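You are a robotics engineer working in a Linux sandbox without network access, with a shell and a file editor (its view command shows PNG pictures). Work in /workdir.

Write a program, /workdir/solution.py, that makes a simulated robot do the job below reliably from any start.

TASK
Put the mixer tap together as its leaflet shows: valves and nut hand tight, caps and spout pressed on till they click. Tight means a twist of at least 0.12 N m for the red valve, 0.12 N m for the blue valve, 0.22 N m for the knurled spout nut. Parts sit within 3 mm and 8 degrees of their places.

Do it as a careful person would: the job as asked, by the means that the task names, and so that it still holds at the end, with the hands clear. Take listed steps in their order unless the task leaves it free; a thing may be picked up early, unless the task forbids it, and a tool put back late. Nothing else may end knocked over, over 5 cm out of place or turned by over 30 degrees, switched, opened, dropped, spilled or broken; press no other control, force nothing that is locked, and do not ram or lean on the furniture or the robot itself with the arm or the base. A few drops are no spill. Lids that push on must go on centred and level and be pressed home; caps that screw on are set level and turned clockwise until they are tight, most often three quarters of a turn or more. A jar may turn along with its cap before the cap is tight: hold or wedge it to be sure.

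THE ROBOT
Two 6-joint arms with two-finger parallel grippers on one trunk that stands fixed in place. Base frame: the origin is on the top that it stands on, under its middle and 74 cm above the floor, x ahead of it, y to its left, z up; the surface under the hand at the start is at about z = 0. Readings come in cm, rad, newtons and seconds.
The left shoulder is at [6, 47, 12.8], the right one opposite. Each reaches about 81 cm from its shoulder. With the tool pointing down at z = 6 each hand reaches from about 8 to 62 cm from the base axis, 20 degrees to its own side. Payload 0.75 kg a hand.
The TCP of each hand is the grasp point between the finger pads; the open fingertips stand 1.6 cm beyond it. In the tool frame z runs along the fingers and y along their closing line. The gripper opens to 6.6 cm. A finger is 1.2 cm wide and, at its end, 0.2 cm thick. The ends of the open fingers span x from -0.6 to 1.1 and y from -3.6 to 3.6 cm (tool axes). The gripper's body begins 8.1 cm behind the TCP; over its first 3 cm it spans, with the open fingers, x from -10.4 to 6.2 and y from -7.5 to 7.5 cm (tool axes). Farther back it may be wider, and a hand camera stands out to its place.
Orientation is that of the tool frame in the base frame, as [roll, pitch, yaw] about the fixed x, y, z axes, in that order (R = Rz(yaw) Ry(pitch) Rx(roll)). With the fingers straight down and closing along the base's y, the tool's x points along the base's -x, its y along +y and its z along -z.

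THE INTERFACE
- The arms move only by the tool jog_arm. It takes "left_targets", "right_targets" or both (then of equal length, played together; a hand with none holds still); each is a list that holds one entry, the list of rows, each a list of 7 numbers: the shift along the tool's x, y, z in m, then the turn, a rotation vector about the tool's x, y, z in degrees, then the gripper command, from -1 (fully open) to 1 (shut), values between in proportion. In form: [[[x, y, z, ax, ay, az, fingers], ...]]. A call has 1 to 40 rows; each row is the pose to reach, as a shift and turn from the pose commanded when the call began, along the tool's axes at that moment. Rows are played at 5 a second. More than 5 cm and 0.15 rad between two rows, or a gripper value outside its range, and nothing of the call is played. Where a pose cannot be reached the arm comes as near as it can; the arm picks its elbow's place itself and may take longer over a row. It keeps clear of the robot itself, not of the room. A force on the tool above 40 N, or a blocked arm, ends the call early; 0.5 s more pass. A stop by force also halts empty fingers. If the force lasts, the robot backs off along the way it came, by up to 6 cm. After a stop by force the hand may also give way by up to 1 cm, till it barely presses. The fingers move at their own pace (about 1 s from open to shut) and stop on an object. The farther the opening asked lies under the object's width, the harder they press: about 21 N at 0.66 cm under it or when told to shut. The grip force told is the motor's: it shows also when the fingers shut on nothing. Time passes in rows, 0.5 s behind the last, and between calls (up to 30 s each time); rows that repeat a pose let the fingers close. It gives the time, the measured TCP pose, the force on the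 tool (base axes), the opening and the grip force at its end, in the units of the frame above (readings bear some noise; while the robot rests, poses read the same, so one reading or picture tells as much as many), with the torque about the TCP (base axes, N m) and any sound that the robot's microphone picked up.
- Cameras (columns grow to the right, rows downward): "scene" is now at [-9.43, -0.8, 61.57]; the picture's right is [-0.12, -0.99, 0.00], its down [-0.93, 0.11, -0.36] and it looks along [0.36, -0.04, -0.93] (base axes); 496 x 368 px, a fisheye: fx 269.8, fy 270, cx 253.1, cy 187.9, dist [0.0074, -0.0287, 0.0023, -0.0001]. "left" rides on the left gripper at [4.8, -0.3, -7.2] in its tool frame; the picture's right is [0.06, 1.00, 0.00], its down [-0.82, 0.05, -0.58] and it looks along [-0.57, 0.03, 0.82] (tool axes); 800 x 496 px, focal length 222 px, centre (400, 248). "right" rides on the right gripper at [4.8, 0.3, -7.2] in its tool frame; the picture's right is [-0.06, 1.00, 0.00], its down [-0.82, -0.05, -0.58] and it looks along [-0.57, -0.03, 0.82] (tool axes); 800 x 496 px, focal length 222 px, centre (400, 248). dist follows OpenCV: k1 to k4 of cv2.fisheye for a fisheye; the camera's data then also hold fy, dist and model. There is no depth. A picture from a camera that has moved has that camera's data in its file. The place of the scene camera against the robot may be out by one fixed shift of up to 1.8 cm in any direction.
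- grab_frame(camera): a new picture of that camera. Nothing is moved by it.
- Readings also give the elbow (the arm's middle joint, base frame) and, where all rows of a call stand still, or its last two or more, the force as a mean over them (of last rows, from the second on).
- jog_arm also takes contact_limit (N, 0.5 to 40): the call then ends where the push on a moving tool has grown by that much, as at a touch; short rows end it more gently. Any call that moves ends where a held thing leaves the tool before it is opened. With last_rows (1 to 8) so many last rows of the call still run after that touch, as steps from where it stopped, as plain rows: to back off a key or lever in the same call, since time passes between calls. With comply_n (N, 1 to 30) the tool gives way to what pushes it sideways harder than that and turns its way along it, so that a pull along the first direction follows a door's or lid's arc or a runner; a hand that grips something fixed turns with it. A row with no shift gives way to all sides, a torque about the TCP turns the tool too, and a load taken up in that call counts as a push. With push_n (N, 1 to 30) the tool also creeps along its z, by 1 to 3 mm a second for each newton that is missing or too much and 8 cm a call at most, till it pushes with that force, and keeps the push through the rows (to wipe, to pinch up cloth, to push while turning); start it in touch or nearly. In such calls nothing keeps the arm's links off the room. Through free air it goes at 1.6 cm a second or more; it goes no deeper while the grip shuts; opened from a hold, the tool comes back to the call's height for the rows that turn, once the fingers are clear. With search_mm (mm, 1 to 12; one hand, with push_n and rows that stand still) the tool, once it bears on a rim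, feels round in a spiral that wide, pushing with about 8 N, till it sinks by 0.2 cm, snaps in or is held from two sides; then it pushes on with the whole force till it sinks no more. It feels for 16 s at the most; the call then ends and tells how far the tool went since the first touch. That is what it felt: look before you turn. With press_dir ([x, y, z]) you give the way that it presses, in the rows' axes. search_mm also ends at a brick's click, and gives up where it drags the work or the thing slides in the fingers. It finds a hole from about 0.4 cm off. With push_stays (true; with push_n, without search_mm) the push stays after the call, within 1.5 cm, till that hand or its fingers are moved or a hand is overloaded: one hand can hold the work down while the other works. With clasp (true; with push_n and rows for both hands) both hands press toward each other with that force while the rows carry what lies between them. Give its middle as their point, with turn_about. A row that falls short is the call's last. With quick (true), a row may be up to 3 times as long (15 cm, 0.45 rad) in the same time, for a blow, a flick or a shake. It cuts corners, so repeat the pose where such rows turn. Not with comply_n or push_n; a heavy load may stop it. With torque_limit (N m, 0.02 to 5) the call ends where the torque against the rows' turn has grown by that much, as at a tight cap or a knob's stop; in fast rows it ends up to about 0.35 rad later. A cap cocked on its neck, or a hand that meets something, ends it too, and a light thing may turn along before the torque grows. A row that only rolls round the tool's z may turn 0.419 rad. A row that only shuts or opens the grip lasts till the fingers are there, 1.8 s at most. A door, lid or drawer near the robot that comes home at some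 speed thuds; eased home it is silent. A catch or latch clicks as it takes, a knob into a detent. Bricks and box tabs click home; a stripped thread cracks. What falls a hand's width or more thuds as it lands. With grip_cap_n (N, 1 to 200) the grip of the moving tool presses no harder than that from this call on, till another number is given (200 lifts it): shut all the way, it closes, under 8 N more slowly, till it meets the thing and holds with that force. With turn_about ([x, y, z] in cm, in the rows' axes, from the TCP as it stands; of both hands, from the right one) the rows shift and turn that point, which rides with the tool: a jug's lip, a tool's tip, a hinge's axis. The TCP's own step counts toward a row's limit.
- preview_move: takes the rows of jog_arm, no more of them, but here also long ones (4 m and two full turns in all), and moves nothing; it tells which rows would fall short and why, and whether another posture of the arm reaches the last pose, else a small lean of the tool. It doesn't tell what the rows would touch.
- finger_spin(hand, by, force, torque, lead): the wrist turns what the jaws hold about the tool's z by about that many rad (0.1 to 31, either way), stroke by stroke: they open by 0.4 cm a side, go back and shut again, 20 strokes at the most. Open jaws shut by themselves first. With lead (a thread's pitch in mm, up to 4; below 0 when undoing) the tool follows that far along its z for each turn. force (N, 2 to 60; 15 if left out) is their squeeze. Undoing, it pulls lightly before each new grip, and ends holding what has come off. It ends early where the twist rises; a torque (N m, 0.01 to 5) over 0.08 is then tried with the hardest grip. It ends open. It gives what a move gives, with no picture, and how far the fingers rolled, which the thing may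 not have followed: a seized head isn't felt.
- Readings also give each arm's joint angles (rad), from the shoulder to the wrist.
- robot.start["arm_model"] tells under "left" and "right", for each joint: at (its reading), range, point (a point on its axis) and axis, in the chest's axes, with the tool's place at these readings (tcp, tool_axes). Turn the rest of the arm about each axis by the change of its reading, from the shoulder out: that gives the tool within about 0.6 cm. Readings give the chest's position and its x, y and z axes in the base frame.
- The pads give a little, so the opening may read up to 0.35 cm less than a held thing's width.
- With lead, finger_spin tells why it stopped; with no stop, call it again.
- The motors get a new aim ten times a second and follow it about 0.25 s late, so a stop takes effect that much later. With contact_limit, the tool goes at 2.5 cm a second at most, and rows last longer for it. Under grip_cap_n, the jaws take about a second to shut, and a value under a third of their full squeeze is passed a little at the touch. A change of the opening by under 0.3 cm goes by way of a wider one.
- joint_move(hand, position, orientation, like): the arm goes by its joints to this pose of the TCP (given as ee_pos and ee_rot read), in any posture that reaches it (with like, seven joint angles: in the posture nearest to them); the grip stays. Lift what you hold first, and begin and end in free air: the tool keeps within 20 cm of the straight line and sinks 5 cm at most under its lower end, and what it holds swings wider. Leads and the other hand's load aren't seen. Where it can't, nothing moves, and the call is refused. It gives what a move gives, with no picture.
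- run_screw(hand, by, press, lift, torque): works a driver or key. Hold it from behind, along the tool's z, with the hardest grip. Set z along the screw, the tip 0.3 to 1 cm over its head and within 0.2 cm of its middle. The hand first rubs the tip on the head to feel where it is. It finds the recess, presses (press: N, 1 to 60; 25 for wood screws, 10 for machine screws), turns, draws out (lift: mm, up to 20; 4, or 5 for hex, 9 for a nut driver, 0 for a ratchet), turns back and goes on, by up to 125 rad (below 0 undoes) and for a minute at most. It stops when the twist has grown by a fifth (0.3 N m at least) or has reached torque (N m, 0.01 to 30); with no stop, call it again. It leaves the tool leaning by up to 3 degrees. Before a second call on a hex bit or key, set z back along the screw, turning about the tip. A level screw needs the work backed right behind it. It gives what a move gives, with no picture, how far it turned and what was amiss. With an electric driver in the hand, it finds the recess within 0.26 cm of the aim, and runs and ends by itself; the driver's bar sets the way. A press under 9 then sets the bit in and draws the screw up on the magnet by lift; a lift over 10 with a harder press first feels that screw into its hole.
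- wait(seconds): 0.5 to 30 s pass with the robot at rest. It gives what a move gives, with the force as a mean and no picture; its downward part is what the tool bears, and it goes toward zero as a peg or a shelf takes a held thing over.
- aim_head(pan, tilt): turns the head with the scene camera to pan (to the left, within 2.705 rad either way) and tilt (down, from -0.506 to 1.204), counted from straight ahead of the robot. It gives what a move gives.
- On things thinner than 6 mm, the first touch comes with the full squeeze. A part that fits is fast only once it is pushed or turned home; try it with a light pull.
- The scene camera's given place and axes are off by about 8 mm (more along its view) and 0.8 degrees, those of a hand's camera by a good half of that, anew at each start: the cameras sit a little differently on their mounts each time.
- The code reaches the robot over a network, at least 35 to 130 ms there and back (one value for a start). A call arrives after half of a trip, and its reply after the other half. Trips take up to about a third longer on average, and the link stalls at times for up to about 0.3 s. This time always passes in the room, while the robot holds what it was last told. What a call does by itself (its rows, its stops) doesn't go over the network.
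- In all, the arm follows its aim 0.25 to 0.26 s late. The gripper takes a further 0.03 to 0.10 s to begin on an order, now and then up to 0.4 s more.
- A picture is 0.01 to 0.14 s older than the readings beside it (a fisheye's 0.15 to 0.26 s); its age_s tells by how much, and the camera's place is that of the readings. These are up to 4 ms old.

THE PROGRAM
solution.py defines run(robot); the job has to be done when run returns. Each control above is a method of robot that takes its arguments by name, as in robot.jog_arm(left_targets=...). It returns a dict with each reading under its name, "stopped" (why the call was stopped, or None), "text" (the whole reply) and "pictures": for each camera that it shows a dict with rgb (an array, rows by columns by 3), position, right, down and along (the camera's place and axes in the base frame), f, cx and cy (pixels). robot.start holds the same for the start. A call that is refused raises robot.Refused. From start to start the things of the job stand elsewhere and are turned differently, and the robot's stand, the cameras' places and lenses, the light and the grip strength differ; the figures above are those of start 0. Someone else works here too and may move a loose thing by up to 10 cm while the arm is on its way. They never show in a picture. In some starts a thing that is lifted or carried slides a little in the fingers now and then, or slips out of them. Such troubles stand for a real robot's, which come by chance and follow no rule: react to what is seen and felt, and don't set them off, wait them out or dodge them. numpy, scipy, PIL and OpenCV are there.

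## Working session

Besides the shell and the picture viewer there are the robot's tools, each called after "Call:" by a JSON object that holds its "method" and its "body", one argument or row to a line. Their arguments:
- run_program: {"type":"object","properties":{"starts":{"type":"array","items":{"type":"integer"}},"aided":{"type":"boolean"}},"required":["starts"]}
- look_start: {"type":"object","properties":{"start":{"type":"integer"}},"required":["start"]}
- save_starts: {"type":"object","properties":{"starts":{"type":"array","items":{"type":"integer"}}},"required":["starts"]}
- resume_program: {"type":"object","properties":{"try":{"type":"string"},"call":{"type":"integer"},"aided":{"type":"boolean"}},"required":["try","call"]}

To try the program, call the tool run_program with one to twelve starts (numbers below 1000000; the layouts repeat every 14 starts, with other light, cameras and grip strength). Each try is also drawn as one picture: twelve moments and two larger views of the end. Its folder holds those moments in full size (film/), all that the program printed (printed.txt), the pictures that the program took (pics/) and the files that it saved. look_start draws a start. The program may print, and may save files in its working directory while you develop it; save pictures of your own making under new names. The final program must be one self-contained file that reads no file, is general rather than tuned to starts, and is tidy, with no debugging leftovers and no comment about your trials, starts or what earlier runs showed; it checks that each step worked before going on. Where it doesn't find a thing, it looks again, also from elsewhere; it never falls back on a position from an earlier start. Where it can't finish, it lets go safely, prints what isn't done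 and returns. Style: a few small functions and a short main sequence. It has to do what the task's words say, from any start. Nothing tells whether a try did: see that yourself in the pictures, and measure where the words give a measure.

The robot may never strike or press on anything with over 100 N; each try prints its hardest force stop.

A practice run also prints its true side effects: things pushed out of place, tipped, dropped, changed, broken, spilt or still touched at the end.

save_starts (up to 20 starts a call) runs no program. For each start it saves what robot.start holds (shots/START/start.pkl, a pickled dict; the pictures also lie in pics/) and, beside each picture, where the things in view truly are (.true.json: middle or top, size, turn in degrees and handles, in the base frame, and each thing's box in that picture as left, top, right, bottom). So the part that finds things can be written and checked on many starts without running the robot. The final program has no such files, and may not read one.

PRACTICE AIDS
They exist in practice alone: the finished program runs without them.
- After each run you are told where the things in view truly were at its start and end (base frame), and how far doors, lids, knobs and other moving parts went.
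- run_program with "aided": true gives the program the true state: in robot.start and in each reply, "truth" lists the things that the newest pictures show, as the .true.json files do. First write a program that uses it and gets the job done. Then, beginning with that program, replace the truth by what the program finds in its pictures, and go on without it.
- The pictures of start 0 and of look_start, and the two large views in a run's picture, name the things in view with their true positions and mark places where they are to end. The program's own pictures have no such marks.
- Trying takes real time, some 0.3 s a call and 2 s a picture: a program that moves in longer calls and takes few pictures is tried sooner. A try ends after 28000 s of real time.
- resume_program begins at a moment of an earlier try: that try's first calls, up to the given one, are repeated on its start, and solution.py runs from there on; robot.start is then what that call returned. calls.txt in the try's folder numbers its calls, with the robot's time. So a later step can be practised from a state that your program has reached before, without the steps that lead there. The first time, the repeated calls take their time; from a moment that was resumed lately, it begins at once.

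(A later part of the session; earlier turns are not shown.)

```bash
cd /workdir; cat src/10_geometry.py src/20_vision.py src/30_models.py
```

```text
"""Puts the mixer tap together as its leaflet shows. Lengths are in cm, angles in rad."""
import collections
import copy
import itertools

import cv2
import numpy as np
from numpy.linalg import inv, norm
from scipy import ndimage
from scipy.optimize import least_squares
from scipy.spatial import ConvexHull
from scipy.spatial.transform import Rotation


class Trouble(Exception):
    """A step that did not work."""


# ---------------------------------------------------------------- geometry

def frame(place=(0, 0, 0), turn=(0, 0, 0)):
    """The pose of a place and a rotation vector. Like the helpers below, it also takes stacks."""
    place, turn = np.broadcast_arrays(np.asarray(place, float), np.asarray(turn, float))
    pose = np.zeros(place.shape[:-1] + (4, 4))
    pose[..., :3, :3] = Rotation.from_rotvec(turn.reshape(-1, 3).copy()).as_matrix().reshape(place.shape + (3,))
    pose[..., :3, 3] = place
    pose[..., 3, 3] = 1
    return pose


def about(axis, angle):
    return frame(turn=np.multiply.outer(angle, np.eye(3)["xyz".index(axis)]))


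def up(height):
    return frame((0, 0, height))


def twist(vector):
    return frame(vector[..., :3], vector[..., 3:6])


def untwist(pose):
    turn = Rotation.from_matrix(pose[..., :3, :3]).as_rotvec()
    return np.concatenate([pose[..., :3, 3], turn], -1)


def apply(pose, points):
    return np.asarray(points, float) @ np.swapaxes(pose[..., :3, :3], -1, -2) + pose[..., None, :3, 3]


def unit(vector):
    return vector / (norm(vector, axis=-1, keepdims=True) + 1e-12)


def heading(pose):
    return np.arctan2(pose[..., 1, 0], pose[..., 0, 0])


def wrap(angle, period=2 * np.pi):
    return (angle + period / 2) % period - period / 2


def lattice(*axes):
    return np.array(list(itertools.product(*axes)), float)


def pointing(place, yaw=0.0, lean=0.0):
    """A tool pose with the fingers down; a lean turns them towards the heading `yaw`."""
    return frame(place) @ about("z", yaw) @ about("y", np.pi - lean)


# ---------------------------------------------------------------- pictures and edge models

class Picture:
    """A picture, its lens, the camera's pose, and the mask of what the fingers leave free."""

    def __init__(self, data):
        self.image = cv2.GaussianBlur(data["rgb"], (0, 0), 0.6)
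        self.focal = np.array([data["f"], data.get("fy", data["f"])])
        self.centre = np.array([data["cx"], data["cy"]]) - 0.5
        self.fisheye = [*data["dist"][::-1], 1] if "dist" in data else None
        self.pose = np.eye(4)
        self.pose[:3] = np.column_stack([data[key] for key in ("right", "down", "along", "position")])
        self.pose = twist(untwist(self.pose))
        self.free = np.pad(np.ones(np.array(self.image.shape[:2]) - 6, "u1"), 3)

    def lens(self, points):
        if self.fisheye is None:
            return points[..., :2] / np.maximum(points[..., 2:], 0.01) * self.focal + self.centre
        radius = norm(points[..., :2], axis=-1, keepdims=True) + 1e-9
        angle = np.arctan2(radius, points[..., 2:])
        bent = np.where(angle < 1.3, angle * np.polyval(self.fisheye, angle ** 2), 9)
        return points[..., :2] / radius * bent * self.focal + self.centre

    def project(self, points):
        return self.lens((points - self.pose[:3, 3]) @ self.pose[:3, :3])

    def rays(self, pixels):
        flat = (pixels - self.centre) / self.focal
        if self.fisheye is not None:
            angle = radius = norm(flat, axis=-1, keepdims=True) + 1e-9
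            for _ in range(5):
                angle = radius / np.polyval(self.fisheye, angle ** 2)
            flat = flat / radius * np.tan(np.minimum(angle, 1.5))
        return unit(np.concatenate([flat, np.ones_like(flat[..., :1])], -1)) @ self.pose[:3, :3].T

    def hide(self, solids, pose, margin=4):
        for solid in solids:
            outline = cv2.convexHull(np.clip(self.project(apply(pose, solid.points)), -3e3, 3e3).round().astype("i4"))
            cv2.fillConvexPoly(self.free, outline, 0)
            cv2.polylines(self.free, [outline], True, 0, 2 * margin)


def sample(image, pixels):
    """The image's values at pixel positions of any shape; zero outside."""
    flat = np.clip(pixels, -9, 9999).astype("f4").reshape(-1, 2)
    padded = np.pad(flat, ((0, -len(flat) % 512), (0, 0))).reshape(-1, 512, 2)
    values = cv2.remap(image, padded, None, cv2.INTER_LINEAR)
    return values.reshape(-1, *image.shape[2:])[:len(flat)].reshape(pixels.shape[:-1] + image.shape[2:])


COLOURS = dict(wood=(190, 140, 80), brass=(190, 150, 50), red=(190, 40, 35), blue=(45, 85, 175),
               green=(50, 150, 60), white=(215, 215, 210), table=(150, 155, 158),
               black=None, bore=None, chrome=None, rim=None)
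MATERIALS = list(COLOURS)


def contrast(inner, outer):
    """The change of colour across an edge between two materials; NaN where it may be any."""
    pair = {inner, outer}
    if inner == outer:
        return np.zeros(3)
    if pair & {"black", "bore"}:
        return np.full(3, -1 / 3 if inner in ("black", "bore") else 1 / 3)
    if pair & {"chrome", "rim"} or pair in ({"wood", "brass"}, {"white", "table"}):
        return np.full(3, np.nan)
    first, second = np.array(COLOURS[inner], float), np.array(COLOURS[outer], float)
    change, mean = first / first.sum() - second / second.sum(), unit(first + second)
    return 1.2 * unit(change - mean * (change @ mean))


CONTRASTS = np.array([[contrast(inner, outer) for outer in MATERIALS] for inner in MATERIALS])


class Solid:
    """A convex piece of one material."""

    def __init__(self, material, points):
        self.material = MATERIALS.index(material)
        self.points = np.asarray(points, float)
        planes = ConvexHull(self.points).equations
        self.planes = planes[np.unique(planes.round(5), axis=0, return_index=True)[1]]
        self.middle = self.points.mean(0)
        self.radius = norm(self.points - self.middle, axis=1).max()

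    def moved(self, pose):
        solid = copy.copy(self)
        solid.points, solid.planes, solid.middle = apply(pose, self.points), self.planes @ inv(pose), apply(pose, [self.middle])[0]
        return solid


def circle(radius, z=0.0, sides=32, y=0.0):
    angles = np.arange(sides) * 2 * np.pi / sides
    return np.column_stack([radius * np.cos(angles), y + radius * np.sin(angles), np.full(sides, z)])


def lathe(material, *profile, **options):
    return Solid(material, np.vstack([circle(radius, z, **options) for radius, z in profile]))


def cylinder(material, radius, bottom, top, **options):
    return lathe(material, (radius, bottom), (radius, top), **options)


def disc(material, radius, z, **options):
    return cylinder(material, radius, z, z + 0.01, **options)


def box(material, xs, ys, zs):
    return Solid(material, lattice(xs, ys, zs))


def first_hits(solids, eye, rays):
    """For each ray the index of the first solid that it meets, or -1."""
    depth, which = np.full(len(rays), np.inf), np.full(len(rays), -1)
    for index, solid in enumerate(solids):
        offset = solid.middle - eye
        near = np.flatnonzero(offset @ offset - (rays @ offset) ** 2 < solid.radius ** 2)
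        slope = rays[near] @ solid.planes[:, :3].T + 1e-12
        reach = -(solid.planes[:, :3] @ eye + solid.planes[:, 3]) / slope
        enter, leave = np.where(slope < 0, reach, 0).max(1), np.where(slope > 0, reach, np.inf).min(1)
        hit = (enter < leave) & (enter < depth[near])
        depth[near[hit]], which[near[hit]] = enter[hit], index
    return which


def silhouette(solid, eye, step):
    """Points on the solid's outline as seen from the eye, `step` rad apart, and their tangents."""
    offsets = solid.points - eye
    ahead = -solid.planes[np.argmax(solid.planes[:, :3] @ eye + solid.planes[:, 3]), :3]
    across = unit(np.cross(ahead, (0.3, 0.5, 0.81)))
    flat = offsets @ np.column_stack([across, np.cross(ahead, across)]) / np.maximum(offsets @ ahead, 1e-3)[:, None]
    corners = solid.points[cv2.convexHull(flat.astype("f4"), returnPoints=False)[:, 0]]
    sides = np.roll(corners, -1, 0) - corners
    along = np.r_[0, np.cumsum(norm(np.cross(sides, unit(corners - eye)), axis=1) / norm(corners + sides / 2 - eye, axis=1))]
    share, side = np.modf(np.interp(np.arange(step / 2, along[-1], step), along, np.arange(len(along))))
    side = side.astype(int)
    return corners[side] + sides[side] * share[:, None], unit(sides[side])


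def visible_edges(picture, solids, pose, gap, others=(), ground="table"):
    """Points on the model's edges that the picture shows, their normals in it and their contrasts."""
    eye = (inv(pose) @ picture.pose)[:3, 3]
    outlines = [silhouette(solid, eye, gap / picture.focal[0]) for solid in solids]
    owner = np.repeat(np.arange(len(solids)), [len(points) for points, _ in outlines])
    points, tangents = map(np.vstack, zip(*outlines))
    pixels = picture.project(apply(pose, points))
    normals = unit(picture.project(apply(pose, points + 0.01 * tangents)) - pixels)[:, ::-1] * (1, -1)
    rays = picture.rays(np.vstack([pixels - 0.5 * normals, pixels + 1.2 * normals])) @ pose[:3, :3]
    inner, outer = first_hits([*solids, *others], eye, rays).reshape(2, -1)
    materials = np.array([solid.material for solid in (*solids, *others)] + [MATERIALS.index(ground)])
    contrasts = CONTRASTS[materials[inner], materials[outer]]
    seen = (inner == owner) & (contrasts != 0).any(1) & (sample(picture.free, pixels) > 0)
    return points[seen], normals[seen], contrasts[seen]


def edge_strength(picture, pixels, normals, contrasts, reach):
    """How clear an edge there is at each pixel step along each normal."""
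    line = pixels[:, None] + np.arange(-reach - 1, reach + 2)[:, None] * normals[:, None]
    aside = normals[:, None, ::-1] * (1, -1)
    colours = sample(picture.image, np.stack([line - aside, line, line + aside])).mean(0)
    change = (colours[:, :-2] - colours[:, 2:]) / (colours[:, 1:-1].mean(2, keepdims=True) / 2 + 60)
    signed = np.einsum("nkc,nc->nk", change, contrasts)
    strength = np.where(np.isnan(signed), norm(change, axis=2) / 2, np.maximum(signed, 0))
    return strength * sample(picture.free, line[:, 1:-1])


def nearest_edges(picture, pixels, normals, contrasts, reach):
    """The distance along each normal to the likeliest edge in the picture, and its weight."""
    strength = edge_strength(picture, pixels, normals, contrasts, reach + 1)
    before, here, after = strength[:, :-2], strength[:, 1:-1], strength[:, 2:]
    steps = np.arange(-reach, reach + 1)
    weights = np.where((here > before) & (here >= after) & (here > 0.03), here / (here + 0.15), 0)
    best = np.arange(len(pixels)), (weights * np.exp(-(steps / reach) ** 2)).argmax(1)
    fraction = 0.5 * (before - after)[best] / ((before - 2 * here + after)[best] - 1e-9)
    return steps[best[1]] + np.clip(fraction, -0.5, 0.5), weights[best]


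class Fit:
    """A model's pose, refined until its edges lie on those of the pictures.

    `spread` tells how far off the guess may be, as shifts along and turns about the pivot's axes.
    """

    def __init__(self, pictures, solids, guess, spread, reaches=(8, 5, 3, 2, 2), gap=3.0, pivot=None, **scene):
        pivot = guess if pivot is None else pivot
        prior, change, local = np.diag(1 / np.maximum(spread, 1e-5) ** 2), np.zeros(6), inv(pivot) @ guess
        self.pose, self.quality, self.count, self.information = guess, 0.0, 0, np.zeros((6, 6))
        for reach in reaches:
            nearby = pivot @ twist(change + np.vstack([np.zeros(6), 1e-4 * np.eye(6)])) @ local
            rows = np.vstack([self.compare(picture, solids, nearby, reach, gap, scene) for picture in pictures])
            if len(rows) < 8:
                self.quality = 0.0
                return
            slopes, distances, weights = rows[:, :6], rows[:, 6], rows[:, 7]
            step = np.zeros(6)
            for share in (1.0, 0.6, 0.4, 0.3):
                misses = (distances - slopes @ step) / max(share * reach, 0.7)
                trust = weights / (1 + misses ** 2) ** 2 / (2 + 0.04 * reach ** 2)
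                self.information = slopes.T @ (slopes * trust[:, None])
                step = np.linalg.solve(self.information + prior, slopes.T @ (trust * distances) - prior @ change)
            change = change + step
            self.pose, self.count = pivot @ twist(change) @ local, len(rows)
            self.quality = np.mean(weights * np.exp(-0.5 * (distances - slopes @ step) ** 2))

    @staticmethod
    def compare(picture, solids, nearby, reach, gap, scene):
        points, normals, contrasts = visible_edges(picture, solids, nearby[0], gap, **scene)
        if not len(points):
            return np.zeros((0, 8))
        pixels = picture.project(apply(nearby, points))
        slopes = ((pixels[1:] - pixels[0]) * normals).sum(2).T / 1e-4
        return np.column_stack([slopes, *nearest_edges(picture, pixels[0], normals, contrasts, reach)])


def scan(picture, solids, guess, shifts, span=1.5, **scene):
    """For each shift of the guess, how well the model's edges lie on the picture's, and what share of them is in view."""
    size = max(norm(solid.middle[:2]) + solid.radius for solid in solids) * picture.focal[0] / norm((guess - picture.pose)[:3, 3])
    points, normals, contrasts = visible_edges(picture, solids, guess, max(size / 5, 2), **scene)
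    if len(points) < 6:
        return np.zeros((2, len(shifts)))
    pixels = picture.project(apply(guess, points) + shifts[:, None])
    steps = span * np.array([-normals, normals, normals[:, ::-1] * (1, -1), normals[:, ::-1] * (-1, 1)])
    inner, outer, ahead, behind = sample(picture.image, pixels + steps[:, None]).astype("f4")
    scale = (inner + outer).sum(2) / 12 + 60
    signed = np.einsum("snc,nc->sn", inner - outer, contrasts.astype("f4"))
    strength = np.where(np.isnan(signed), (norm(inner - outer, axis=2) - norm(ahead - behind, axis=2)) / 2, signed).clip(0) / scale
    free = sample(picture.free, pixels)
    return (free * strength / (strength + 0.15)).sum(1) / (free.sum(1) + 3), free.mean(1)


def colour_masks(picture):
    logs = np.log(picture.image.astype("f4") + 12)
    red_green, green_blue = logs[..., 0] - logs[..., 1], logs[..., 1] - logs[..., 2]
    red = (red_green > 0.75) & (green_blue < 0.4)
    blue = (red_green + green_blue < -0.6) & (green_blue < -0.25)
    wood = (red_green + green_blue > 0.4) & (red_green > 0) & ~red
    dark = picture.image.max(2) < 90
    return dict(red=red, blue=blue, wood=wood, table=~(red | blue | wood), dark=dark, light=~dark)


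def colour_search(picture, probes, guess, spread, pivot, seed=0):
    """The pose near the guess that puts most of the probe points on their colours."""
    masks, random, best = colour_masks(picture), np.random.default_rng(seed), np.zeros(6)
    for blur, share in ((10, 1), (6, 0.5), (4, 0.25), (2, 0.12), (1.5, 0.06)):
        changes = np.vstack([best, best + random.normal(size=(1500, 6)) * spread * share])
        poses = pivot @ twist(changes) @ inv(pivot) @ guess
        scores = -0.3 * ((changes / np.maximum(spread, 1e-9)) ** 2).sum(1)
        for colour, points, weight in probes:
            mask = cv2.GaussianBlur(((masks[colour] - 0.3) * picture.free).astype("f4"), (0, 0), blur)
            scores += weight * sample(mask, picture.project(apply(poses, points))).sum(1)
        best = changes[scores.argmax()]
    return pivot @ twist(best) @ inv(pivot) @ guess


# ---------------------------------------------------------------- the shapes of things

PORT_SPACING, BOARD_TOP, BAR_TOP, SHOULDER, LIP = 9.0, 2.52, 3.45, 6.0, 6.4
LEFT, MIDDLE, RIGHT = PORT_SPACING, 0.0, -PORT_SPACING
PLATE_TOP, STEM_TOP = 3.8, 11.7
TIP_MIDDLE, TIP_END, PAD = 0.33, 1.6, np.array([0.27, 0, 1.1])


def tube(material, radius, bend, angles, pose):
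    """A tube bent round the y axis of the pose."""
    sections = apply(pose @ about("y", angles) @ frame((-bend, 0, 0)), circle(radius, sides=12))
    return [Solid(material, np.vstack(pair)) for pair in zip(sections, sections[1:])]


def port(y):
    return [cylinder("brass", 1.69, BAR_TOP, SHOULDER, y=y), disc("rim", 1.69, SHOULDER, y=y),
            cylinder("brass", 1.18, SHOULDER, LIP, y=y), disc("bore", 0.95, LIP, y=y)]


def valve(colour):
    return [cylinder(colour, 0.83, 0, 0.35), cylinder("brass", 0.85, 0.35, 1.48), cylinder("brass", 1.52, 1.48, 1.8),
            cylinder(colour, 1.35, 1.8, 3.14, sides=6), lathe("brass", (0.37, 3.14), (0.37, 6.44), (0.25, 6.6), sides=16)]


def bush(colour):
    return [cylinder(colour, 0.85, 0, 1.4), disc("bore", 0.4, 1.4), disc("bore", 0.4, -0.01)]


def cap(colour):
    return [lathe(colour, (1.03, 0), (1.03, 1.0), (0.25, 1.25)), disc("bore", 0.5, -0.01)]


def spokes():
    pieces = cylinder("chrome", 0.38, 1, 2.16, sides=12), cylinder("chrome", 0.5, 2.16, 2.9, sides=12)
    return [piece.moved(up(1.08) @ about("z", quarter * np.pi / 2) @ about("y", np.pi / 2))
            for quarter in range(4) for piece in pieces]


def fingers(width, length=3.1):
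    """The two fingers in the tool's frame, from their tips back to that length."""
    tip = np.array([(0.49, 0, 0), (-0.49, 0, 0), (0.49, 0.15, 0), (-0.49, 0.15, 0)])
    slopes = np.array([(0.81, 0.34, -3.1), (-1.17, 0.34, -3.1), (0.6, 1.41, -3.1), (-1.17, 1.41, -3.1)]) / 3.1
    points = np.vstack([tip, tip + slopes * length]) + (TIP_MIDDLE, width / 2, TIP_END)
    return [Solid("black", points * (1, side, 1)) for side in (-1, 1)]


def knuckles(width):
    points = lattice((-2, 2.5), (1.6, 3.5), (-3.5, -5.5)) + (0, width / 2, 0)
    return [Solid("black", points * (1, side, 1)) for side in (-1, 1)]


def hand_balls(width):
    """Balls (x, y, z, radius) that fill the hand, in the tool's frame."""
    rise = np.array([0.15, 0.6, 1.2, 2, 3, 4.4, 6.2])
    radius = 0.1 + 0.24 * rise
    rows = [np.column_stack([x, side * (width / 2 + radius), TIP_END - rise, radius])
            for side in (-1, 1) for x in (radius - 0.16 - 0.38 * rise, 0.82 + 0.19 * rise - radius)]
    rail = [(0, y, -10, 2.2) for y in (-5.6, -3, 3, 5.6)]
    housing = [(x, 0, -11, 3) for x in (-7.8, -4, 0, 3.4)]
    return np.vstack([*rows, *rail, *housing, (-9, 0, -9.5, 1.4), (4.8, 0, -8.2, 1.6), (0, 0, -15.5, 4.5), (0, 0, -20, 4.5)])


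ALL_ROUND = np.radians(np.arange(0, 360, 15))


class Kind:
    """A sort of part, with its foot at the origin.

    It is held `grip` above its foot, where it is `width` wide, from one of the `headings`. On the tap it passes
    over its place with its foot above `clear`, meets it at `entry`, is in it below `inside` and ends at `seat`.
    A `keyed` part has to end in line with the jig. After a fall it may lie at one of the `tilts`, in degrees.
    A fit of its edges is believed from the quality `sure` on.
    """

    def __init__(self, name, solids, grip=0, width=0, entry=0, inside=0, seat=0, clear=0,
                 headings=ALL_ROUND, keyed=False, tilts=(), sure=0.33):
        self.name, self.solids, self.grip, self.width, self.sure = name, solids, grip, width, sure
        self.entry, self.inside, self.seat, self.clear = entry, inside, seat, max(clear, entry)
        self.headings, self.keyed, self.round, self.tilts = np.array(headings), keyed, headings is ALL_ROUND, tilts
        self.points = np.vstack([solid.points for solid in solids])
        self.radius, self.height = norm(self.points[:, :2], axis=1).max(), self.points[:, 2].max()
        ends = zip(self.points.min(0), self.points.max(0))
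        self.balls = lattice(*(np.linspace(low, high, int((high - low) / 2.5) + 2) for low, high in ends), [0.3])
        self.opening, self.waist = width + (1.8 if self.height > 1 else 1.25), min(grip, self.height / 2)
        self.colour = dict(brass="wood", white="chrome").get(MATERIALS[solids[0].material], MATERIALS[solids[0].material])

    def resting(self, tilt):
        """Its pose where it rests on the origin at that tilt."""
        turn = about("x", np.radians(tilt))
        points = apply(turn, self.points)
        return frame(-np.r_[(points.min(0) + points.max(0))[:2] / 2, points[:, 2].min()]) @ turn


JIG = [box("wood", (-4.99, 4.82), (-14.35, 14.35), (0.08, BOARD_TOP)),
       box("red", (-4.6, -3.34), (6.6, 11.38), (BOARD_TOP, BOARD_TOP + 0.02)),
       box("blue", (-4.6, -3.34), (-11.38, -6.6), (BOARD_TOP, BOARD_TOP + 0.02)),
       box("brass", (-1.79, 1.79), (-11.42, 11.42), (BOARD_TOP, BAR_TOP)),
       *port(LEFT), *port(MIDDLE), *port(RIGHT)]
RACK = Kind("ring rack", [box("wood", (-2.2, 2.2), (-9, 9), (0, 0.35)), box("wood", (-0.6, 0.6), (-9, 9), (0, 1.5))], 1)
STAND = Kind("spout stand", [box("wood", (-19.35, 3.25), (-2.4, 2.4), (0, 2.9)), box("wood", (3.25, 11.5), (-2.4, 2.4), (0, 0.3)),
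                             box("wood", (8.7, 10.7), (-1, 1), (0, 10.2)),
                             *[disc("bore", 1, 2.9).moved(frame((x, 0, 0))) for x in (-9.45, -16.45)]], 2)
LEAFLET = Kind("leaflet", [Solid("white", [(x, y, z) for x, z in ((0, 0), (13.4, 26.5), (19.3, 0)) for y in (-21, 21)])])

PLATE = Kind("cover plate", [box("chrome", (-2.6, 2.6), (-12.25, 12.25), (0, 1.29)),
                             box("rim", (-2.6, 2.6), (-12.25, 12.25), (1.29, 1.3)),
                             *[disc("chrome", 1.8, 1.3, y=y) for y in (LEFT, MIDDLE, RIGHT)]],
             0.85, 5.2, 4.9, 2.95, BOARD_TOP, clear=LIP, headings=(-np.pi / 2, np.pi / 2), keyed=True)
SEAT = Kind("valve seat", bush("white"), 1.35, 1.7, LIP, 6.28, 3.6, tilts=[90], sure=0.36)
LIMITER = Kind("flow limiter", bush("green"), 1.35, 1.7, LIP, 6.28, 3.6, tilts=[90])
BUSHES = SEAT, LIMITER
RING = Kind("seal ring", tube("black", 0.2, 1.52, np.linspace(0, 2 * np.pi, 17), up(0.2) @ about("x", np.pi / 2)),
            0.5, 3.4, LIP, 6.22, 6.05)
RED_VALVE, BLUE_VALVE = (Kind(f"{colour} valve", valve(colour), 2.65, 2.4, LIP, 5.95, 5.1,
                              headings=np.arange(6) * np.pi / 3, tilts=[104]) for colour in ("red", "blue"))
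NUT = Kind("spout nut", [lathe("brass", (2.08, 0), (2.18, 0.15), (2.18, 2.87)), lathe("rim", (2.18, 2.87), (1.73, 3.2)),
                         disc("bore", 0.94, 3.2), disc("rim", 1.8, -0.01)], 1.5, 4.4, LIP, 5.1, 4.15, tilts=[90, 180])
SHROUD = Kind("valve shroud", [lathe("chrome", (2.24, 0), (1.98, 4.74)), lathe("rim", (1.98, 4.74), (1.4, 5)),
                               disc("chrome", 0.47, 5), disc("rim", 1.95, -0.01)],
              4.2, 4.0, 6.85, 4.3, PLATE_TOP, clear=STEM_TOP, tilts=[91, 180], sure=0.27)
HANDLE = Kind("cross handle", [cylinder("chrome", 1.09, 0, 1.99), disc("rim", 1.09, 1.99), disc("chrome", 0.5, 2), *spokes()],
              1.0, 2.5, STEM_TOP, 9.15, 8.8, headings=(np.arange(4) + 0.5) * np.pi / 2, keyed=True, sure=0.24)
RED_CAP, BLUE_CAP = (Kind(f"{colour} index cap", cap(colour), 0.7, 2.15, 11.65, 11.47, 10.9, tilts=[180])
                     for colour in ("red", "blue"))
SPOUT = Kind("spout", [cylinder("chrome", 0.85, 0, 2.3), cylinder("rim", 1.35, 2.3, 2.6), cylinder("chrome", 0.94, 2.6, 11.2),
                       *tube("chrome", 0.94, 4.85, np.linspace(0, np.pi, 9), frame((4.85, 0, 11.2))),
                       cylinder("chrome", 0.94, 9.6, 11.2).moved(frame((9.7, 0, 0)))],
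             11.0, 1.9, 7.4, 5.9, 5.1, headings=[0], keyed=True, tilts=[-90, 90], sure=0.23)


class Part:
    def __init__(self, kind, pose):
        self.kind, self.fitted, self.turned = kind, False, 0.0
        self.put(pose)

    def put(self, pose):
        self.pose, self.solids = pose, [solid.moved(pose) for solid in self.kind.solids]
        self.upright = pose[2, 2] > 0.97
        self.hulls = [Solid("black", np.vstack([solid.points, solid.points * (1, 1, 0) - (0, 0, 1)])) for solid in self.solids]
```

```bash
cd /workdir; cat src/40_arm.py src/50_calibration.py src/55_finding.py
```

```text
# ---------------------------------------------------------------- arms

UPPER_ARM, ELBOW_BEND, FOREARM, HAND = 30.586, 0.196, 30.0, 19.975
JOINT_LIMITS = np.array([(-3.0, 3.0), (-1.7, 1.2), (0.42, 3.0), (-3.0, 3.0), (0.25, 2.15), (-2.95, 2.95)])
JOINT_AT_REST = np.array([0.3, 0.6, 0.6, 1.5, 1.5, 2.0]) / 1000
WIDEST = 6.6
KEEP_OUT = np.array([(0, 3.3, -2.5, 14.9), (0, -3.3, -2.5, 14.9), (0, 3.4, -8.2, 16.8), (0, -3.4, -8.2, 16.8), (-5.8, 0, -17.2, 19.1)])


def sag(joints):
    """How far gravity pulls each joint past its command."""
    return np.array([0, 8 + 21 * np.sin(joints[1] + ELBOW_BEND), 7, 0, 0, 0]) / 1000


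def friction(joints):
    """How far each joint trails its command while it moves."""
    return np.array([3, 12 + 8 * abs(np.sin(joints[1] + ELBOW_BEND)), 9, 3, 4.5, 4.5]) / 1000


class Arm:
    """One arm with its camera. Its poses are calibrated and given in the jig's frame."""

    def __init__(self, robot, name):
        self.robot, self.name = robot, name
        self.side = 1 if name == "left" else -1
        self.shoulder = np.array([6, 47 * self.side, 12.8])
        self.base, self.offsets, self.sounds = np.eye(4), np.zeros(6), ""
        self.read(robot.start)
        self.mount = inv(self.forward(self.joints)) @ Picture(robot.start["pictures"][name]).pose
        self.command, self.trend = self.joints - sag(self.joints) / 3, np.zeros(6)
        self.opening, self.parked, self.jig_views, self.failures = WIDEST, True, [], []
        self.part, self.hold, self.dropped = None, None, False

    def elbow(self, joints):
        turned = about("z", -self.side * joints[..., 0]) @ about("y", joints[..., 1] + ELBOW_BEND)
        return frame(self.shoulder) @ turned @ up(UPPER_ARM)

    def forward(self, joints):
        q = np.moveaxis(joints, -1, 0)
        wrist = self.elbow(joints) @ about("y", q[2] - ELBOW_BEND) @ up(FOREARM)
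        return wrist @ about("z", -self.side * q[3]) @ about("y", q[4]) @ about("z", -self.side * q[5]) @ up(HAND)

    def inverse(self, pose):
        x, y, z = np.moveaxis(pose[..., :3, 3] - HAND * pose[..., :3, 2] - self.shoulder, -1, 0)
        swing, rise, span = np.arctan2(y, x), np.arctan2(np.hypot(x, y), z), np.sqrt(x * x + y * y + z * z)
        excess = UPPER_ARM ** 2 - FOREARM ** 2
        upper = rise - np.arccos(np.minimum((span ** 2 + excess) / (2 * UPPER_ARM * span), 1))
        lower = rise + np.arccos(np.minimum((span ** 2 - excess) / (2 * FOREARM * span), 1))
        hand = about("y", -lower) @ about("z", -swing) @ pose
        return np.stack([-self.side * swing, upper - ELBOW_BEND, lower - upper + ELBOW_BEND,
                         -self.side * np.arctan2(hand[..., 1, 2], hand[..., 0, 2]), np.arccos(hand[..., 2, 2].clip(-1, 1)),
                         -self.side * np.arctan2(hand[..., 2, 1], -hand[..., 2, 0])], -1)

    def pose_at(self, joints):
        return self.base @ self.forward(joints + self.offsets)

    def joints_for(self, pose):
        return self.inverse(inv(self.base) @ pose) - self.offsets

    def reaches(self, pose, slack=0.0):
        joints = self.joints_for(pose)
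        return ((joints > JOINT_LIMITS[:, 0] - slack) & (joints < JOINT_LIMITS[:, 1] + slack)).all(-1)

    @property
    def pose(self):
        return self.pose_at(self.joints)

    def body_gap(self, poses):
        """How far the hand stays from the zone round the arm's foot that the robot keeps it out of."""
        foot = apply(self.base, [(*self.shoulder[:2], 2)])
        return (norm(apply(poses, KEEP_OUT[:, :3]) - foot, axis=-1) - KEEP_OUT[:, 3]).min(-1)

    def read(self, reply):
        turn = Rotation.from_euler("xyz", reply[f"{self.name}_ee_rot"]).as_rotvec()
        self.joints = self.inverse(frame(reply[f"{self.name}_ee_pos"], turn))
        self.width = reply[f"{self.name}_width"]
        self.force, self.torque = (np.array(reply[f"{self.name}_{key}"]) for key in ("contact_force", "wrist_torque"))
        self.sounds += str(reply.get("heard", ""))
        return reply

    def route(self, start, goal, step):
        """Joint angles from one set to another, the tool going round the shoulder at an even climb."""
        ends = self.forward(np.array([start, goal]))
        places = ends[:, :3, 3] - self.shoulder
        polar = np.column_stack([np.hypot(*places.T[:2]), np.arctan2(*places.T[1::-1]), places[:, 2]])
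        swing = abs(polar[1, 1] - polar[0, 1]) * polar[:, 0].max()
        turned = max(abs(goal - start)[3:].max(), norm(untwist(inv(ends[0]) @ ends[1])[3:]))
        count = int(max(np.hypot(swing, norm((polar[1] - polar[0])[::2])) / step, turned / 0.11)) + 1
        shares = np.arange(1, count + 1)[:, None] / count
        radius, angle, height = (polar[0] + shares * (polar[1] - polar[0])).T
        blend = start + shares * (goal - start)
        poses = self.forward(blend)
        poses[:, :3, 3] = np.column_stack([radius * np.cos(angle), radius * np.sin(angle), height]) + self.shoulder
        joints = self.inverse(poses)
        fine = ((joints > JOINT_LIMITS[:, 0] - 0.1) & (joints < JOINT_LIMITS[:, 1] + 0.04)).all()
        return joints if fine else blend

    def move(self, *poses, step=3.5, opening=None):
        """Goes through the poses in free air, pausing at each so as not to cut the corner."""
        self.opening = self.opening if opening is None else min(opening, WIDEST)
        path = [self.joints]
        for pose in poses:
            if not self.reaches(pose, slack=0.05):
                raise Trouble(f"a place is out of the {self.name} arm's reach")
            path.extend([path[-1]] * 2 * (len(path) > 1) + [*self.route(path[-1], self.joints_for(pose), step)])
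        stopped = self.follow(path[1:])
        if stopped:
            raise Trouble(f"the {self.name} arm was stopped on its way: {stopped}")

    def settle(self, pose):
        """A slow move that waits till the joints have caught up. A hand that pressed on something rises in several goes."""
        for _ in range(3):
            path = self.route(self.joints, self.joints_for(pose), 0.8)
            stopped = self.follow([*path, path[-1]])
            if stopped or self.pose[2, 3] > pose[2, 3] - 0.5:
                break
        return stopped

    def steer(self, pose, point):
        """The change of the shoulder's lift and of the wrist that puts the tool's point where the pose has it."""
        def misses(change):
            reached = self.pose_at(self.joints + np.insert(change, (0, 1), 0))
            return np.r_[(apply(reached, [point]) - apply(pose, [point]))[0], 10 * untwist(reached @ inv(pose))[5]]
        return np.insert(least_squares(misses, np.zeros(4), method="lm").x, (0, 1), 0)

    def hop(self, pose, point):
        """Brings the tool's point down onto its place in the pose, and presses a little beyond.

        The joints stick, so the last stretch is left to the shoulder, with a trim by the wrist.
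        """
        goal = self.joints_for(pose)
        down = np.eye(6)[1] / norm((inv(self.base) @ pose)[:2, 3] - self.shoulder[:2])
        self.settle(self.pose_at(goal - 1.4 * down))
        self.settle(self.pose_at(goal - 0.6 * down))
        for beyond, enough in (0.35, -0.2), (0.25, 0.1), (0.25, 0.1):
            end = self.joints + self.steer(pose, point) * (1, 1, 1, 0.6, 0.6, 0.6) + beyond * down
            self.follow([*np.linspace(self.joints, end, 4)[1:], end])
            if apply(self.pose - pose, [point])[0, 2] < enough:
                break

    def balls(self, joints, width, load=()):
        """Balls that fill the hand, its load and the forearm at these joint angles."""
        local, poses = np.vstack([hand_balls(width), *load]), self.pose_at(joints)
        elbow = (self.base @ self.elbow(joints + self.offsets))[..., None, :3, 3]
        forearm = elbow + np.linspace(0, 0.85, 6)[:, None] * (apply(poses, [(0, 0, -HAND)]) - elbow)
        return np.concatenate([apply(poses, local[:, :3]), forearm], -2), np.r_[local[:, 3], np.full(6, 3.5)]

    def follow(self, path):
        """Goes through joint angles, each command led by what sag and friction will take; tells why it stopped."""
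        commands, first, last = [self.command], self.joints, self.joints
        for joints in path:
            moving = abs(joints - last) > JOINT_AT_REST
            self.trend = np.where(moving, np.sign(joints - last), self.trend)
            command = np.where(moving, joints - sag(joints) + friction(joints) * self.trend, commands[-1])
            stride = untwist(inv(self.forward(commands[-1])) @ self.forward(command))
            rows = int(max(norm(stride[:3]) / 4.6, norm(stride[3:]) / 0.135)) + 1
            commands.extend(np.linspace(commands[-1], command, rows + 1)[1:])
            last = np.where(moving, joints, last)
        for start in range(0, len(commands) - 1, 23):
            poses = self.forward(np.array(commands[start:start + 24]))
            stopped = self.jog(untwist(inv(poses[0]) @ poses[1:]))["stopped"]
            if stopped:
                self.command = self.joints - sag(self.joints)
                return stopped
        self.command = np.where(last != first, self.joints - sag(self.joints) + friction(self.joints) * self.trend, self.command)
        return None

    def jog(self, twists, **options):
        grip = 1 - 2 * self.opening / WIDEST
        rows = [[*row[:3] / 100, *np.degrees(row[3:]), grip] for row in np.array(twists, float)]
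        reply = self.read(self.robot.jog_arm(**{f"{self.name}_targets": [np.array(rows).tolist()]}, **options))
        rest, play = self.joints - sag(self.joints), friction(self.joints) * ("push_n" not in options)
        self.command = rest + np.clip(self.command - rest, -play, play)
        if "left the tool" in str(reply["stopped"]):
            self.dropped = True
            raise Trouble(f"the {self.name} hand lost what it held")
        return reply

    def grip(self, opening):
        self.opening = min(opening, WIDEST)
        self.jog(np.zeros((1, 6)))

    def press(self, force, **options):
        """Pushes straight down, whichever way the hand leans."""
        self.jog(np.zeros((8, 6)), push_n=force, press_dir=(-self.pose[2, :3]).tolist(), **options)

    def look(self):
        picture = Picture(self.robot.grab_frame(camera=self.name)["pictures"][self.name])
        picture.arm, picture.joints, picture.width = self, self.joints, self.width
        picture.pose = self.pose @ self.mount
        picture.hide(fingers(self.width, 8) + knuckles(self.width), self.pose, margin=3)
        return picture


# ---------------------------------------------------------------- calibration

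JIG_PROBES = [("red", lattice([-4], np.linspace(7, 11, 6), [BOARD_TOP]), 3),
              ("blue", lattice([-4], np.linspace(-11, -7, 6), [BOARD_TOP]), 3),
              ("wood", lattice((-4.7, 4.4), np.linspace(-13.8, 13.8, 14), [BOARD_TOP]), 1),
              ("wood", lattice((-4, -1.3, 1.3, 4), (-13.8, 13.8), [BOARD_TOP]), 1),
              ("wood", lattice([-4], (-12, -6, 6, 12), [BOARD_TOP]), 1),
              ("table", lattice([5.6], np.linspace(-13.8, 13.8, 14), [BOARD_TOP]), 1),
              ("table", lattice([-5.7], np.linspace(-13.8, 13.8, 14), [0]), 1),
              ("table", lattice((-4, -1.3, 1.3, 4), (-15.6, 15.6), [1]), 1)]


def fit_jig(picture):
    masks, best = colour_masks(picture), (-np.inf, None)
    masks = {colour: cv2.GaussianBlur(mask.astype("f4"), (0, 0), 1.5) for colour, mask in masks.items()}
    for yaw in np.radians(np.arange(-45, 46, 5)):
        poses = frame(lattice(np.arange(15, 60), np.arange(-35, 36), [0])) @ about("z", yaw)
        scores = sum(weight * sample(masks[colour], picture.project(apply(poses, points))).sum(1)
                     for colour, points, weight in JIG_PROBES)
        best = max(best, (scores.max(), poses[scores.argmax()]), key=lambda entry: entry[0])
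    return Fit([picture], JIG, best[1], (1, 1, 0.7, 0.015, 0.015, 0.05), (4, 3, 2, 2))


def find_jig(robot):
    """The jig's pose in the base frame, as the scene camera sees it."""
    for pan, tilt in (0, 1.0), (-0.25, 0.85), (0.25, 1.1):
        robot.aim_head(pan=pan, tilt=tilt)
        fit = fit_jig(Picture(robot.grab_frame(camera="scene")["pictures"]["scene"]))
        note("jig", fit.quality, fit.pose[:3, 3])
        if fit.quality > 0.25:
            return frame(fit.pose[:3, 3] * (1, 1, 0)) @ about("z", heading(fit.pose))
    raise Trouble("the jig is not to be seen")


def calibrate_mount(arm):
    """Finds how the camera sits on the hand, from the open fingers in its picture."""
    picture = arm.look()
    picture.pose, picture.free[3:-3, 3:-3] = arm.mount, 1
    solids = fingers(picture.width)
    points, normals, _ = visible_edges(picture, solids, np.eye(4), 3)
    points, normals = points[points[:, 2] > -1.2], normals[points[:, 2] > -1.2]
    outward = 0.12 * normals @ arm.mount[:3, :2].T
    probes = [("dark", points - outward, 1), ("light", points + outward, 1)]
    guess = colour_search(picture, probes, np.eye(4), np.array([0.5, 0.5, 0.5, 0, 0, 0]), np.eye(4))
    picture.free[int(picture.project(apply(guess, [(-1.3, 0, -1.2)]))[0, 1]):] = 0
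    picture.hide(knuckles(picture.width), guess)
    fit = Fit([picture], solids, guess, (0.4, 0.4, 0.4, 0.008, 0.008, 0.008))
    if fit.quality > 0.45:
        arm.mount = inv(fit.pose) @ arm.mount
    note("mount", fit.quality)


def sight_jig(picture, solids):
    """Fits the jig in a hand camera's picture; a good fit also refines the arm's calibration."""
    arm = picture.arm
    tool = arm.pose_at(picture.joints)
    picture.pose = tool @ arm.mount
    spread = np.array([1.5, 1.5, 1, 0.06, 0.06, 0.06]) / (1 if len(arm.jig_views) < 3 else 3)
    for attempt in range(4):
        guess = colour_search(picture, JIG_PROBES, np.eye(4), spread, tool, attempt) if attempt else np.eye(4)
        fit = Fit([picture], solids, guess, spread, (10, 6, 4, 3, 2, 2), gap=4, pivot=tool)
        if fit.quality > 0.42 and fit.count > 120:
            noise = inv(fit.information + 1e-3 * np.eye(6)) * 4 + np.diag([0.05] * 3 + [0.002] * 3) ** 2
            arm.jig_views.append((picture.joints, inv(fit.pose) @ tool, np.linalg.cholesky(inv(noise)).T))
            calibrate_arm(arm)
            return fit
    return None


def calibrate_arm(arm):
    """Solves for the joints' offsets and the base's pose that explain all views of the jig."""
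    joints, seen, weights = map(np.array, zip(*arm.jig_views))
    spread = np.array([0.015, 0.015, 0.015, 0.05, 0.05, 0.05, 1.5, 1.5, 1, 0.003, 0.003, 0.015])

    def misses(errors):
        told = arm.first_base @ twist(errors[6:]) @ arm.forward(joints + errors[:6])
        scaled = np.einsum("nij,nj->ni", weights, untwist(inv(told) @ seen))
        return np.r_[(scaled / (1 + (scaled ** 2).sum(1, keepdims=True) / 20) ** 0.25).ravel(), errors / spread]

    errors = least_squares(misses, np.zeros(12), x_scale=spread).x
    arm.offsets, arm.base = errors[:6], arm.first_base @ twist(errors[6:])


# ---------------------------------------------------------------- finding things

CELL = 0.25
CELLS = lattice(np.arange(-42, 42, CELL), np.arange(-50, 50, CELL), [0]).reshape(336, 400, 3)


def footprint(solids, cells=CELLS):
    """The height of the solids over each cell."""
    heights = np.zeros(cells.shape[:2], "f4")
    for solid in sorted(solids, key=lambda solid: solid.points[:, 2].max()):
        outline = cv2.convexHull(((solid.points - cells[0, 0])[:, 1::-1] / CELL).round().astype("i4"))
        cv2.fillConvexPoly(heights, outline, float(solid.points[:, 2].max()))
    return heights


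def widened(heights, margin):
    size = 2 * round(abs(margin) / CELL) + 1
    change = cv2.dilate if margin > 0 else cv2.erode
    return change(heights.astype("f4"), cv2.getStructuringElement(cv2.MORPH_ELLIPSE, (size, size)))


def materials_in(picture):
    """For each pixel the material that its colour tells, as an index: chrome for any grey, rim for any other tint."""
    logs = np.log(cv2.GaussianBlur(picture.image.astype("f4"), (0, 0), 1.0) + 12)
    slope = np.hypot(*(cv2.Sobel(logs, -1, *order, scale=1 / 8) for order in ((1, 0), (0, 1)))).max(2)
    smooth = ((cv2.dilate(slope, np.ones((3, 3))) < 0.02) * picture.free).astype("u1")
    tones = np.log(picture.image.astype("f4") + 12) @ np.array([(1 / 3, 1, 0), (1 / 3, -1, 1), (1 / 3, 0, -1)], "f4")
    pixels = picture.project(CELLS[48:208:4, 60:340:4])
    table = sample(tones, pixels)[sample(smooth, pixels) > 0]
    tones -= np.median(table, 0) if len(table) else (5, 0, 0)
    light, red_green, green_blue = np.moveaxis(tones, 2, 0)
    plain = smooth * (abs(cv2.blur(tones, (3, 3)) + (0.2, 0, 0)) < (0.37, 0.05, 0.06)).all(2)
    _, regions, sizes, _ = cv2.connectedComponentsWithStats(plain, connectivity=4)
    tests = dict(table=plain * (sizes[:, 4] > 1200)[regions] > 0,
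                 red=(red_green > 0.6) & (green_blue < 0.35),
                 blue=(red_green + green_blue < -0.5) & (green_blue < -0.2),
                 green=(red_green < -0.25) & (green_blue > 0.2),
                 wood=(red_green + green_blue > 0.35) & (red_green > 0),
                 black=light < -0.7, rim=abs(red_green) > 0.25)
    return np.select(list(tests.values()), [MATERIALS.index(name) for name in tests], MATERIALS.index("chrome")).astype("u1")


def share_of(pictures, materials, heights):
    """For each cell, the share of the pictures that show one of the materials at its height."""
    points = (CELLS + np.multiply.outer(heights, (0, 0, 1)))[::2, ::2]
    wanted, views, hits = np.isin(MATERIALS, materials).astype("u1"), 0.1, 0
    for picture in pictures:
        pixels = picture.project(points)
        weight = sample(picture.free, pixels) * np.clip(2.5 * unit(picture.pose[:3, 3] - points)[..., 2] - 0.8, 0, 1)
        views, hits = views + weight, hits + weight * sample(wanted[picture.materials], pixels)
    return cv2.pyrUp((hits / views).astype("f4"))


def best_views(pictures, points, count, least=0.003):
    """The pictures that show the points best: in full, from near and from above."""
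    def merit(picture):
        sight = picture.pose[:3, 3] - np.mean(points, 0)
        return sample(picture.free, picture.project(points)).mean() ** 3 * sight[2] ** 2 / norm(sight) ** 3
    return [picture for picture in sorted(pictures, key=merit)[-count:] if merit(picture) >= least]


def tilt_of(pose):
    return np.arccos(pose[..., 2, 2].clip(-1, 1))


def locate(pictures, kind, guess, within, others=(), wobble=0.004):
    """The fit of a thing near the guess; it may be tilted from it by about `wobble`."""
    steps = np.linspace(-within, within, 2 * int(min(within / 0.12, 12)) + 1)
    shifts, starts = lattice(steps, steps, [0]), []
    pivot = frame(apply(guess, kind.points).mean(0))
    spins = not (kind.round and kind.radius < 4 and abs(guess[2, 2]) > 0.9)
    for turn in [0] if not spins else [-0.3, -0.15, 0, 0.15, 0.3] if kind.radius < 4 else [-0.04, 0, 0.04]:
        turned = pivot @ about("z", turn) @ inv(pivot) @ guess
        scores = sum(np.prod(scan(picture, kind.solids, turned, shifts), 0) for picture in pictures)
        starts.append((scores.max(), frame(shifts[scores.argmax()]), turned))
    _, shift, turned = max(starts, key=lambda entry: entry[0])
    others = [solid.moved(inv(shift @ turned)) for solid in others if norm(solid.middle - pivot[:3, 3]) < solid.radius + kind.radius + 6]
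    return Fit(pictures, kind.solids, shift @ turned, (0.3, 0.3, 0.15, wobble, wobble, 0.1 * spins), (4, 3, 2, 2),
               pivot=shift @ pivot, others=others)


def outline_matches(kind, tilt, shown):
    """Poses at which the outline of a large thing matches a map of where its material shows."""
    window, peaks, chosen = CELLS[:201, :201] - CELLS[100, 100], [], []
    for angle in np.radians(np.arange(-45, 46, 5) if kind is LEAFLET else np.arange(0, 360, 5)):
        pose = about("z", angle) @ kind.resting(tilt)
        inner = footprint([solid.moved(pose) for solid in kind.solids], window) > 0
        outer = widened(inner, 2.4) - widened(inner, 1)
        scores = cv2.filter2D(shown, -1, inner / inner.sum() - 0.6 * outer / outer.sum(), borderType=cv2.BORDER_CONSTANT)
        tops = np.argwhere(scores == widened(scores, 1))
        peaks += [(scores[i, j], CELLS[i, j], angle, pose) for i, j in tops[np.argsort(scores[tuple(tops.T)])[-3:]]]
    for _, place, angle, pose in sorted(peaks, key=lambda peak: -peak[0]):
        if len(chosen) < 8 and all(norm(place - there) > 4 or abs(wrap(angle - turn)) > 0.25 for there, turn, _ in chosen):
            chosen.append((place, angle, frame(place) @ pose))
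    return [pose for _, _, pose in chosen]


def edge_matches(pictures, kind, tilt, allowed, floor):
    """Poses over the allowed cells at which the edges of a small part match those of the pictures."""
    period = 360 if 0 < tilt < 180 else 1 if kind.round else 360 / len(kind.headings)
    matches, chosen = [], []
    for i, j in itertools.product(*(range(0, size, 16) for size in allowed.shape)):
        tile = np.s_[i:i + 16, j:j + 16]
        places = (CELLS[tile] + floor[tile][..., None] * (0, 0, 1))[allowed[tile]]
        views = best_views(pictures, places.mean(0) + circle(2.5, 1, sides=8), 4) if len(places) else []
        if len(views) < 2:
            continue
        middle, scores = places.mean(0), np.zeros((4, 16, 16), "f4")
        for angle in np.radians(np.arange(0, period, 22.5)):
            guess = frame(middle) @ about("z", angle) @ kind.resting(tilt)
            scores[:len(views), allowed[tile]] = [np.prod(scan(view, kind.solids, guess, places - middle), 0) for view in views]
            fused = np.sort(ndimage.maximum_filter(scores, (1, 3, 3)) + 0.2 * scores, 0)[1:].mean(0)[allowed[tile]]
            matches.append((fused.max(), places[fused.argmax()], frame(places[fused.argmax()] - middle) @ guess))
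    for _, place, pose in sorted(matches, key=lambda match: -match[0]):
        if len(chosen) < 8 and all(norm(place - there) > 1.5 for there, _ in chosen):
            chosen.append((place, pose))
    return [pose for _, pose in chosen]


def find(pictures, kind, tilt, supports, others):
    """Fits of a thing that rests at this tilt on the table or on the supports, clear of all other solids."""
    floor, rest, large = widened(footprint(supports), 0.4), kind.resting(tilt), kind.radius > 4
    free = (widened(footprint(others), 0.4) == 0) & (floor < 4)
    height = floor + min(apply(rest, [(0, 0, kind.waist)])[0, 2], 0.5 if kind.colour == "chrome" else 3)
    shown = share_of(pictures, ["chrome", "black"] if kind.colour == "chrome" else [kind.colour], height) * free
    if large:
        guesses = outline_matches(kind, tilt, shown ** 2)
    elif kind.colour == "chrome":
        guesses = edge_matches(pictures, kind, tilt, free & (widened(widened(shown > 0.45, -0.5), 1) > 0), floor)
    else:
        guesses = edge_matches(pictures, kind, tilt, free & (widened(shown > min(0.3 * kind.height, 0.3), 1.7) > 0), floor)
    views = [best_views(pictures, apply(guess, kind.balls[:, :3]), 5, 0 if large else 0.003) for guess in guesses]
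    return [locate(seen_in, kind, guess, 0.15 * kind.radius if large else 0.4, [*supports, *others])
            for guess, seen_in in zip(guesses, views) if len(seen_in) > 1]


def unknown_things(pictures, known):
    """Prisms round whatever else stands on the table."""
    standing, prisms = widened(footprint(known), 2) == 0, []
    for level, top in (0.5, 3), (3, 6), (6, 9), (9, 13):
        standing &= share_of(pictures, [name for name in MATERIALS if name not in ("table", "chrome")], level) > 0.75
        labels, count = ndimage.label(widened(widened(standing, -0.6), 0.6))
        for label in range(1, count + 1):
            outline = cv2.convexHull(CELLS[labels == label][:, :2].astype("f4"))[:, 0]
            prisms.append(Solid("black", [(x, y, z) for x, y in outline for z in (-1, top)]))
    return prisms
```

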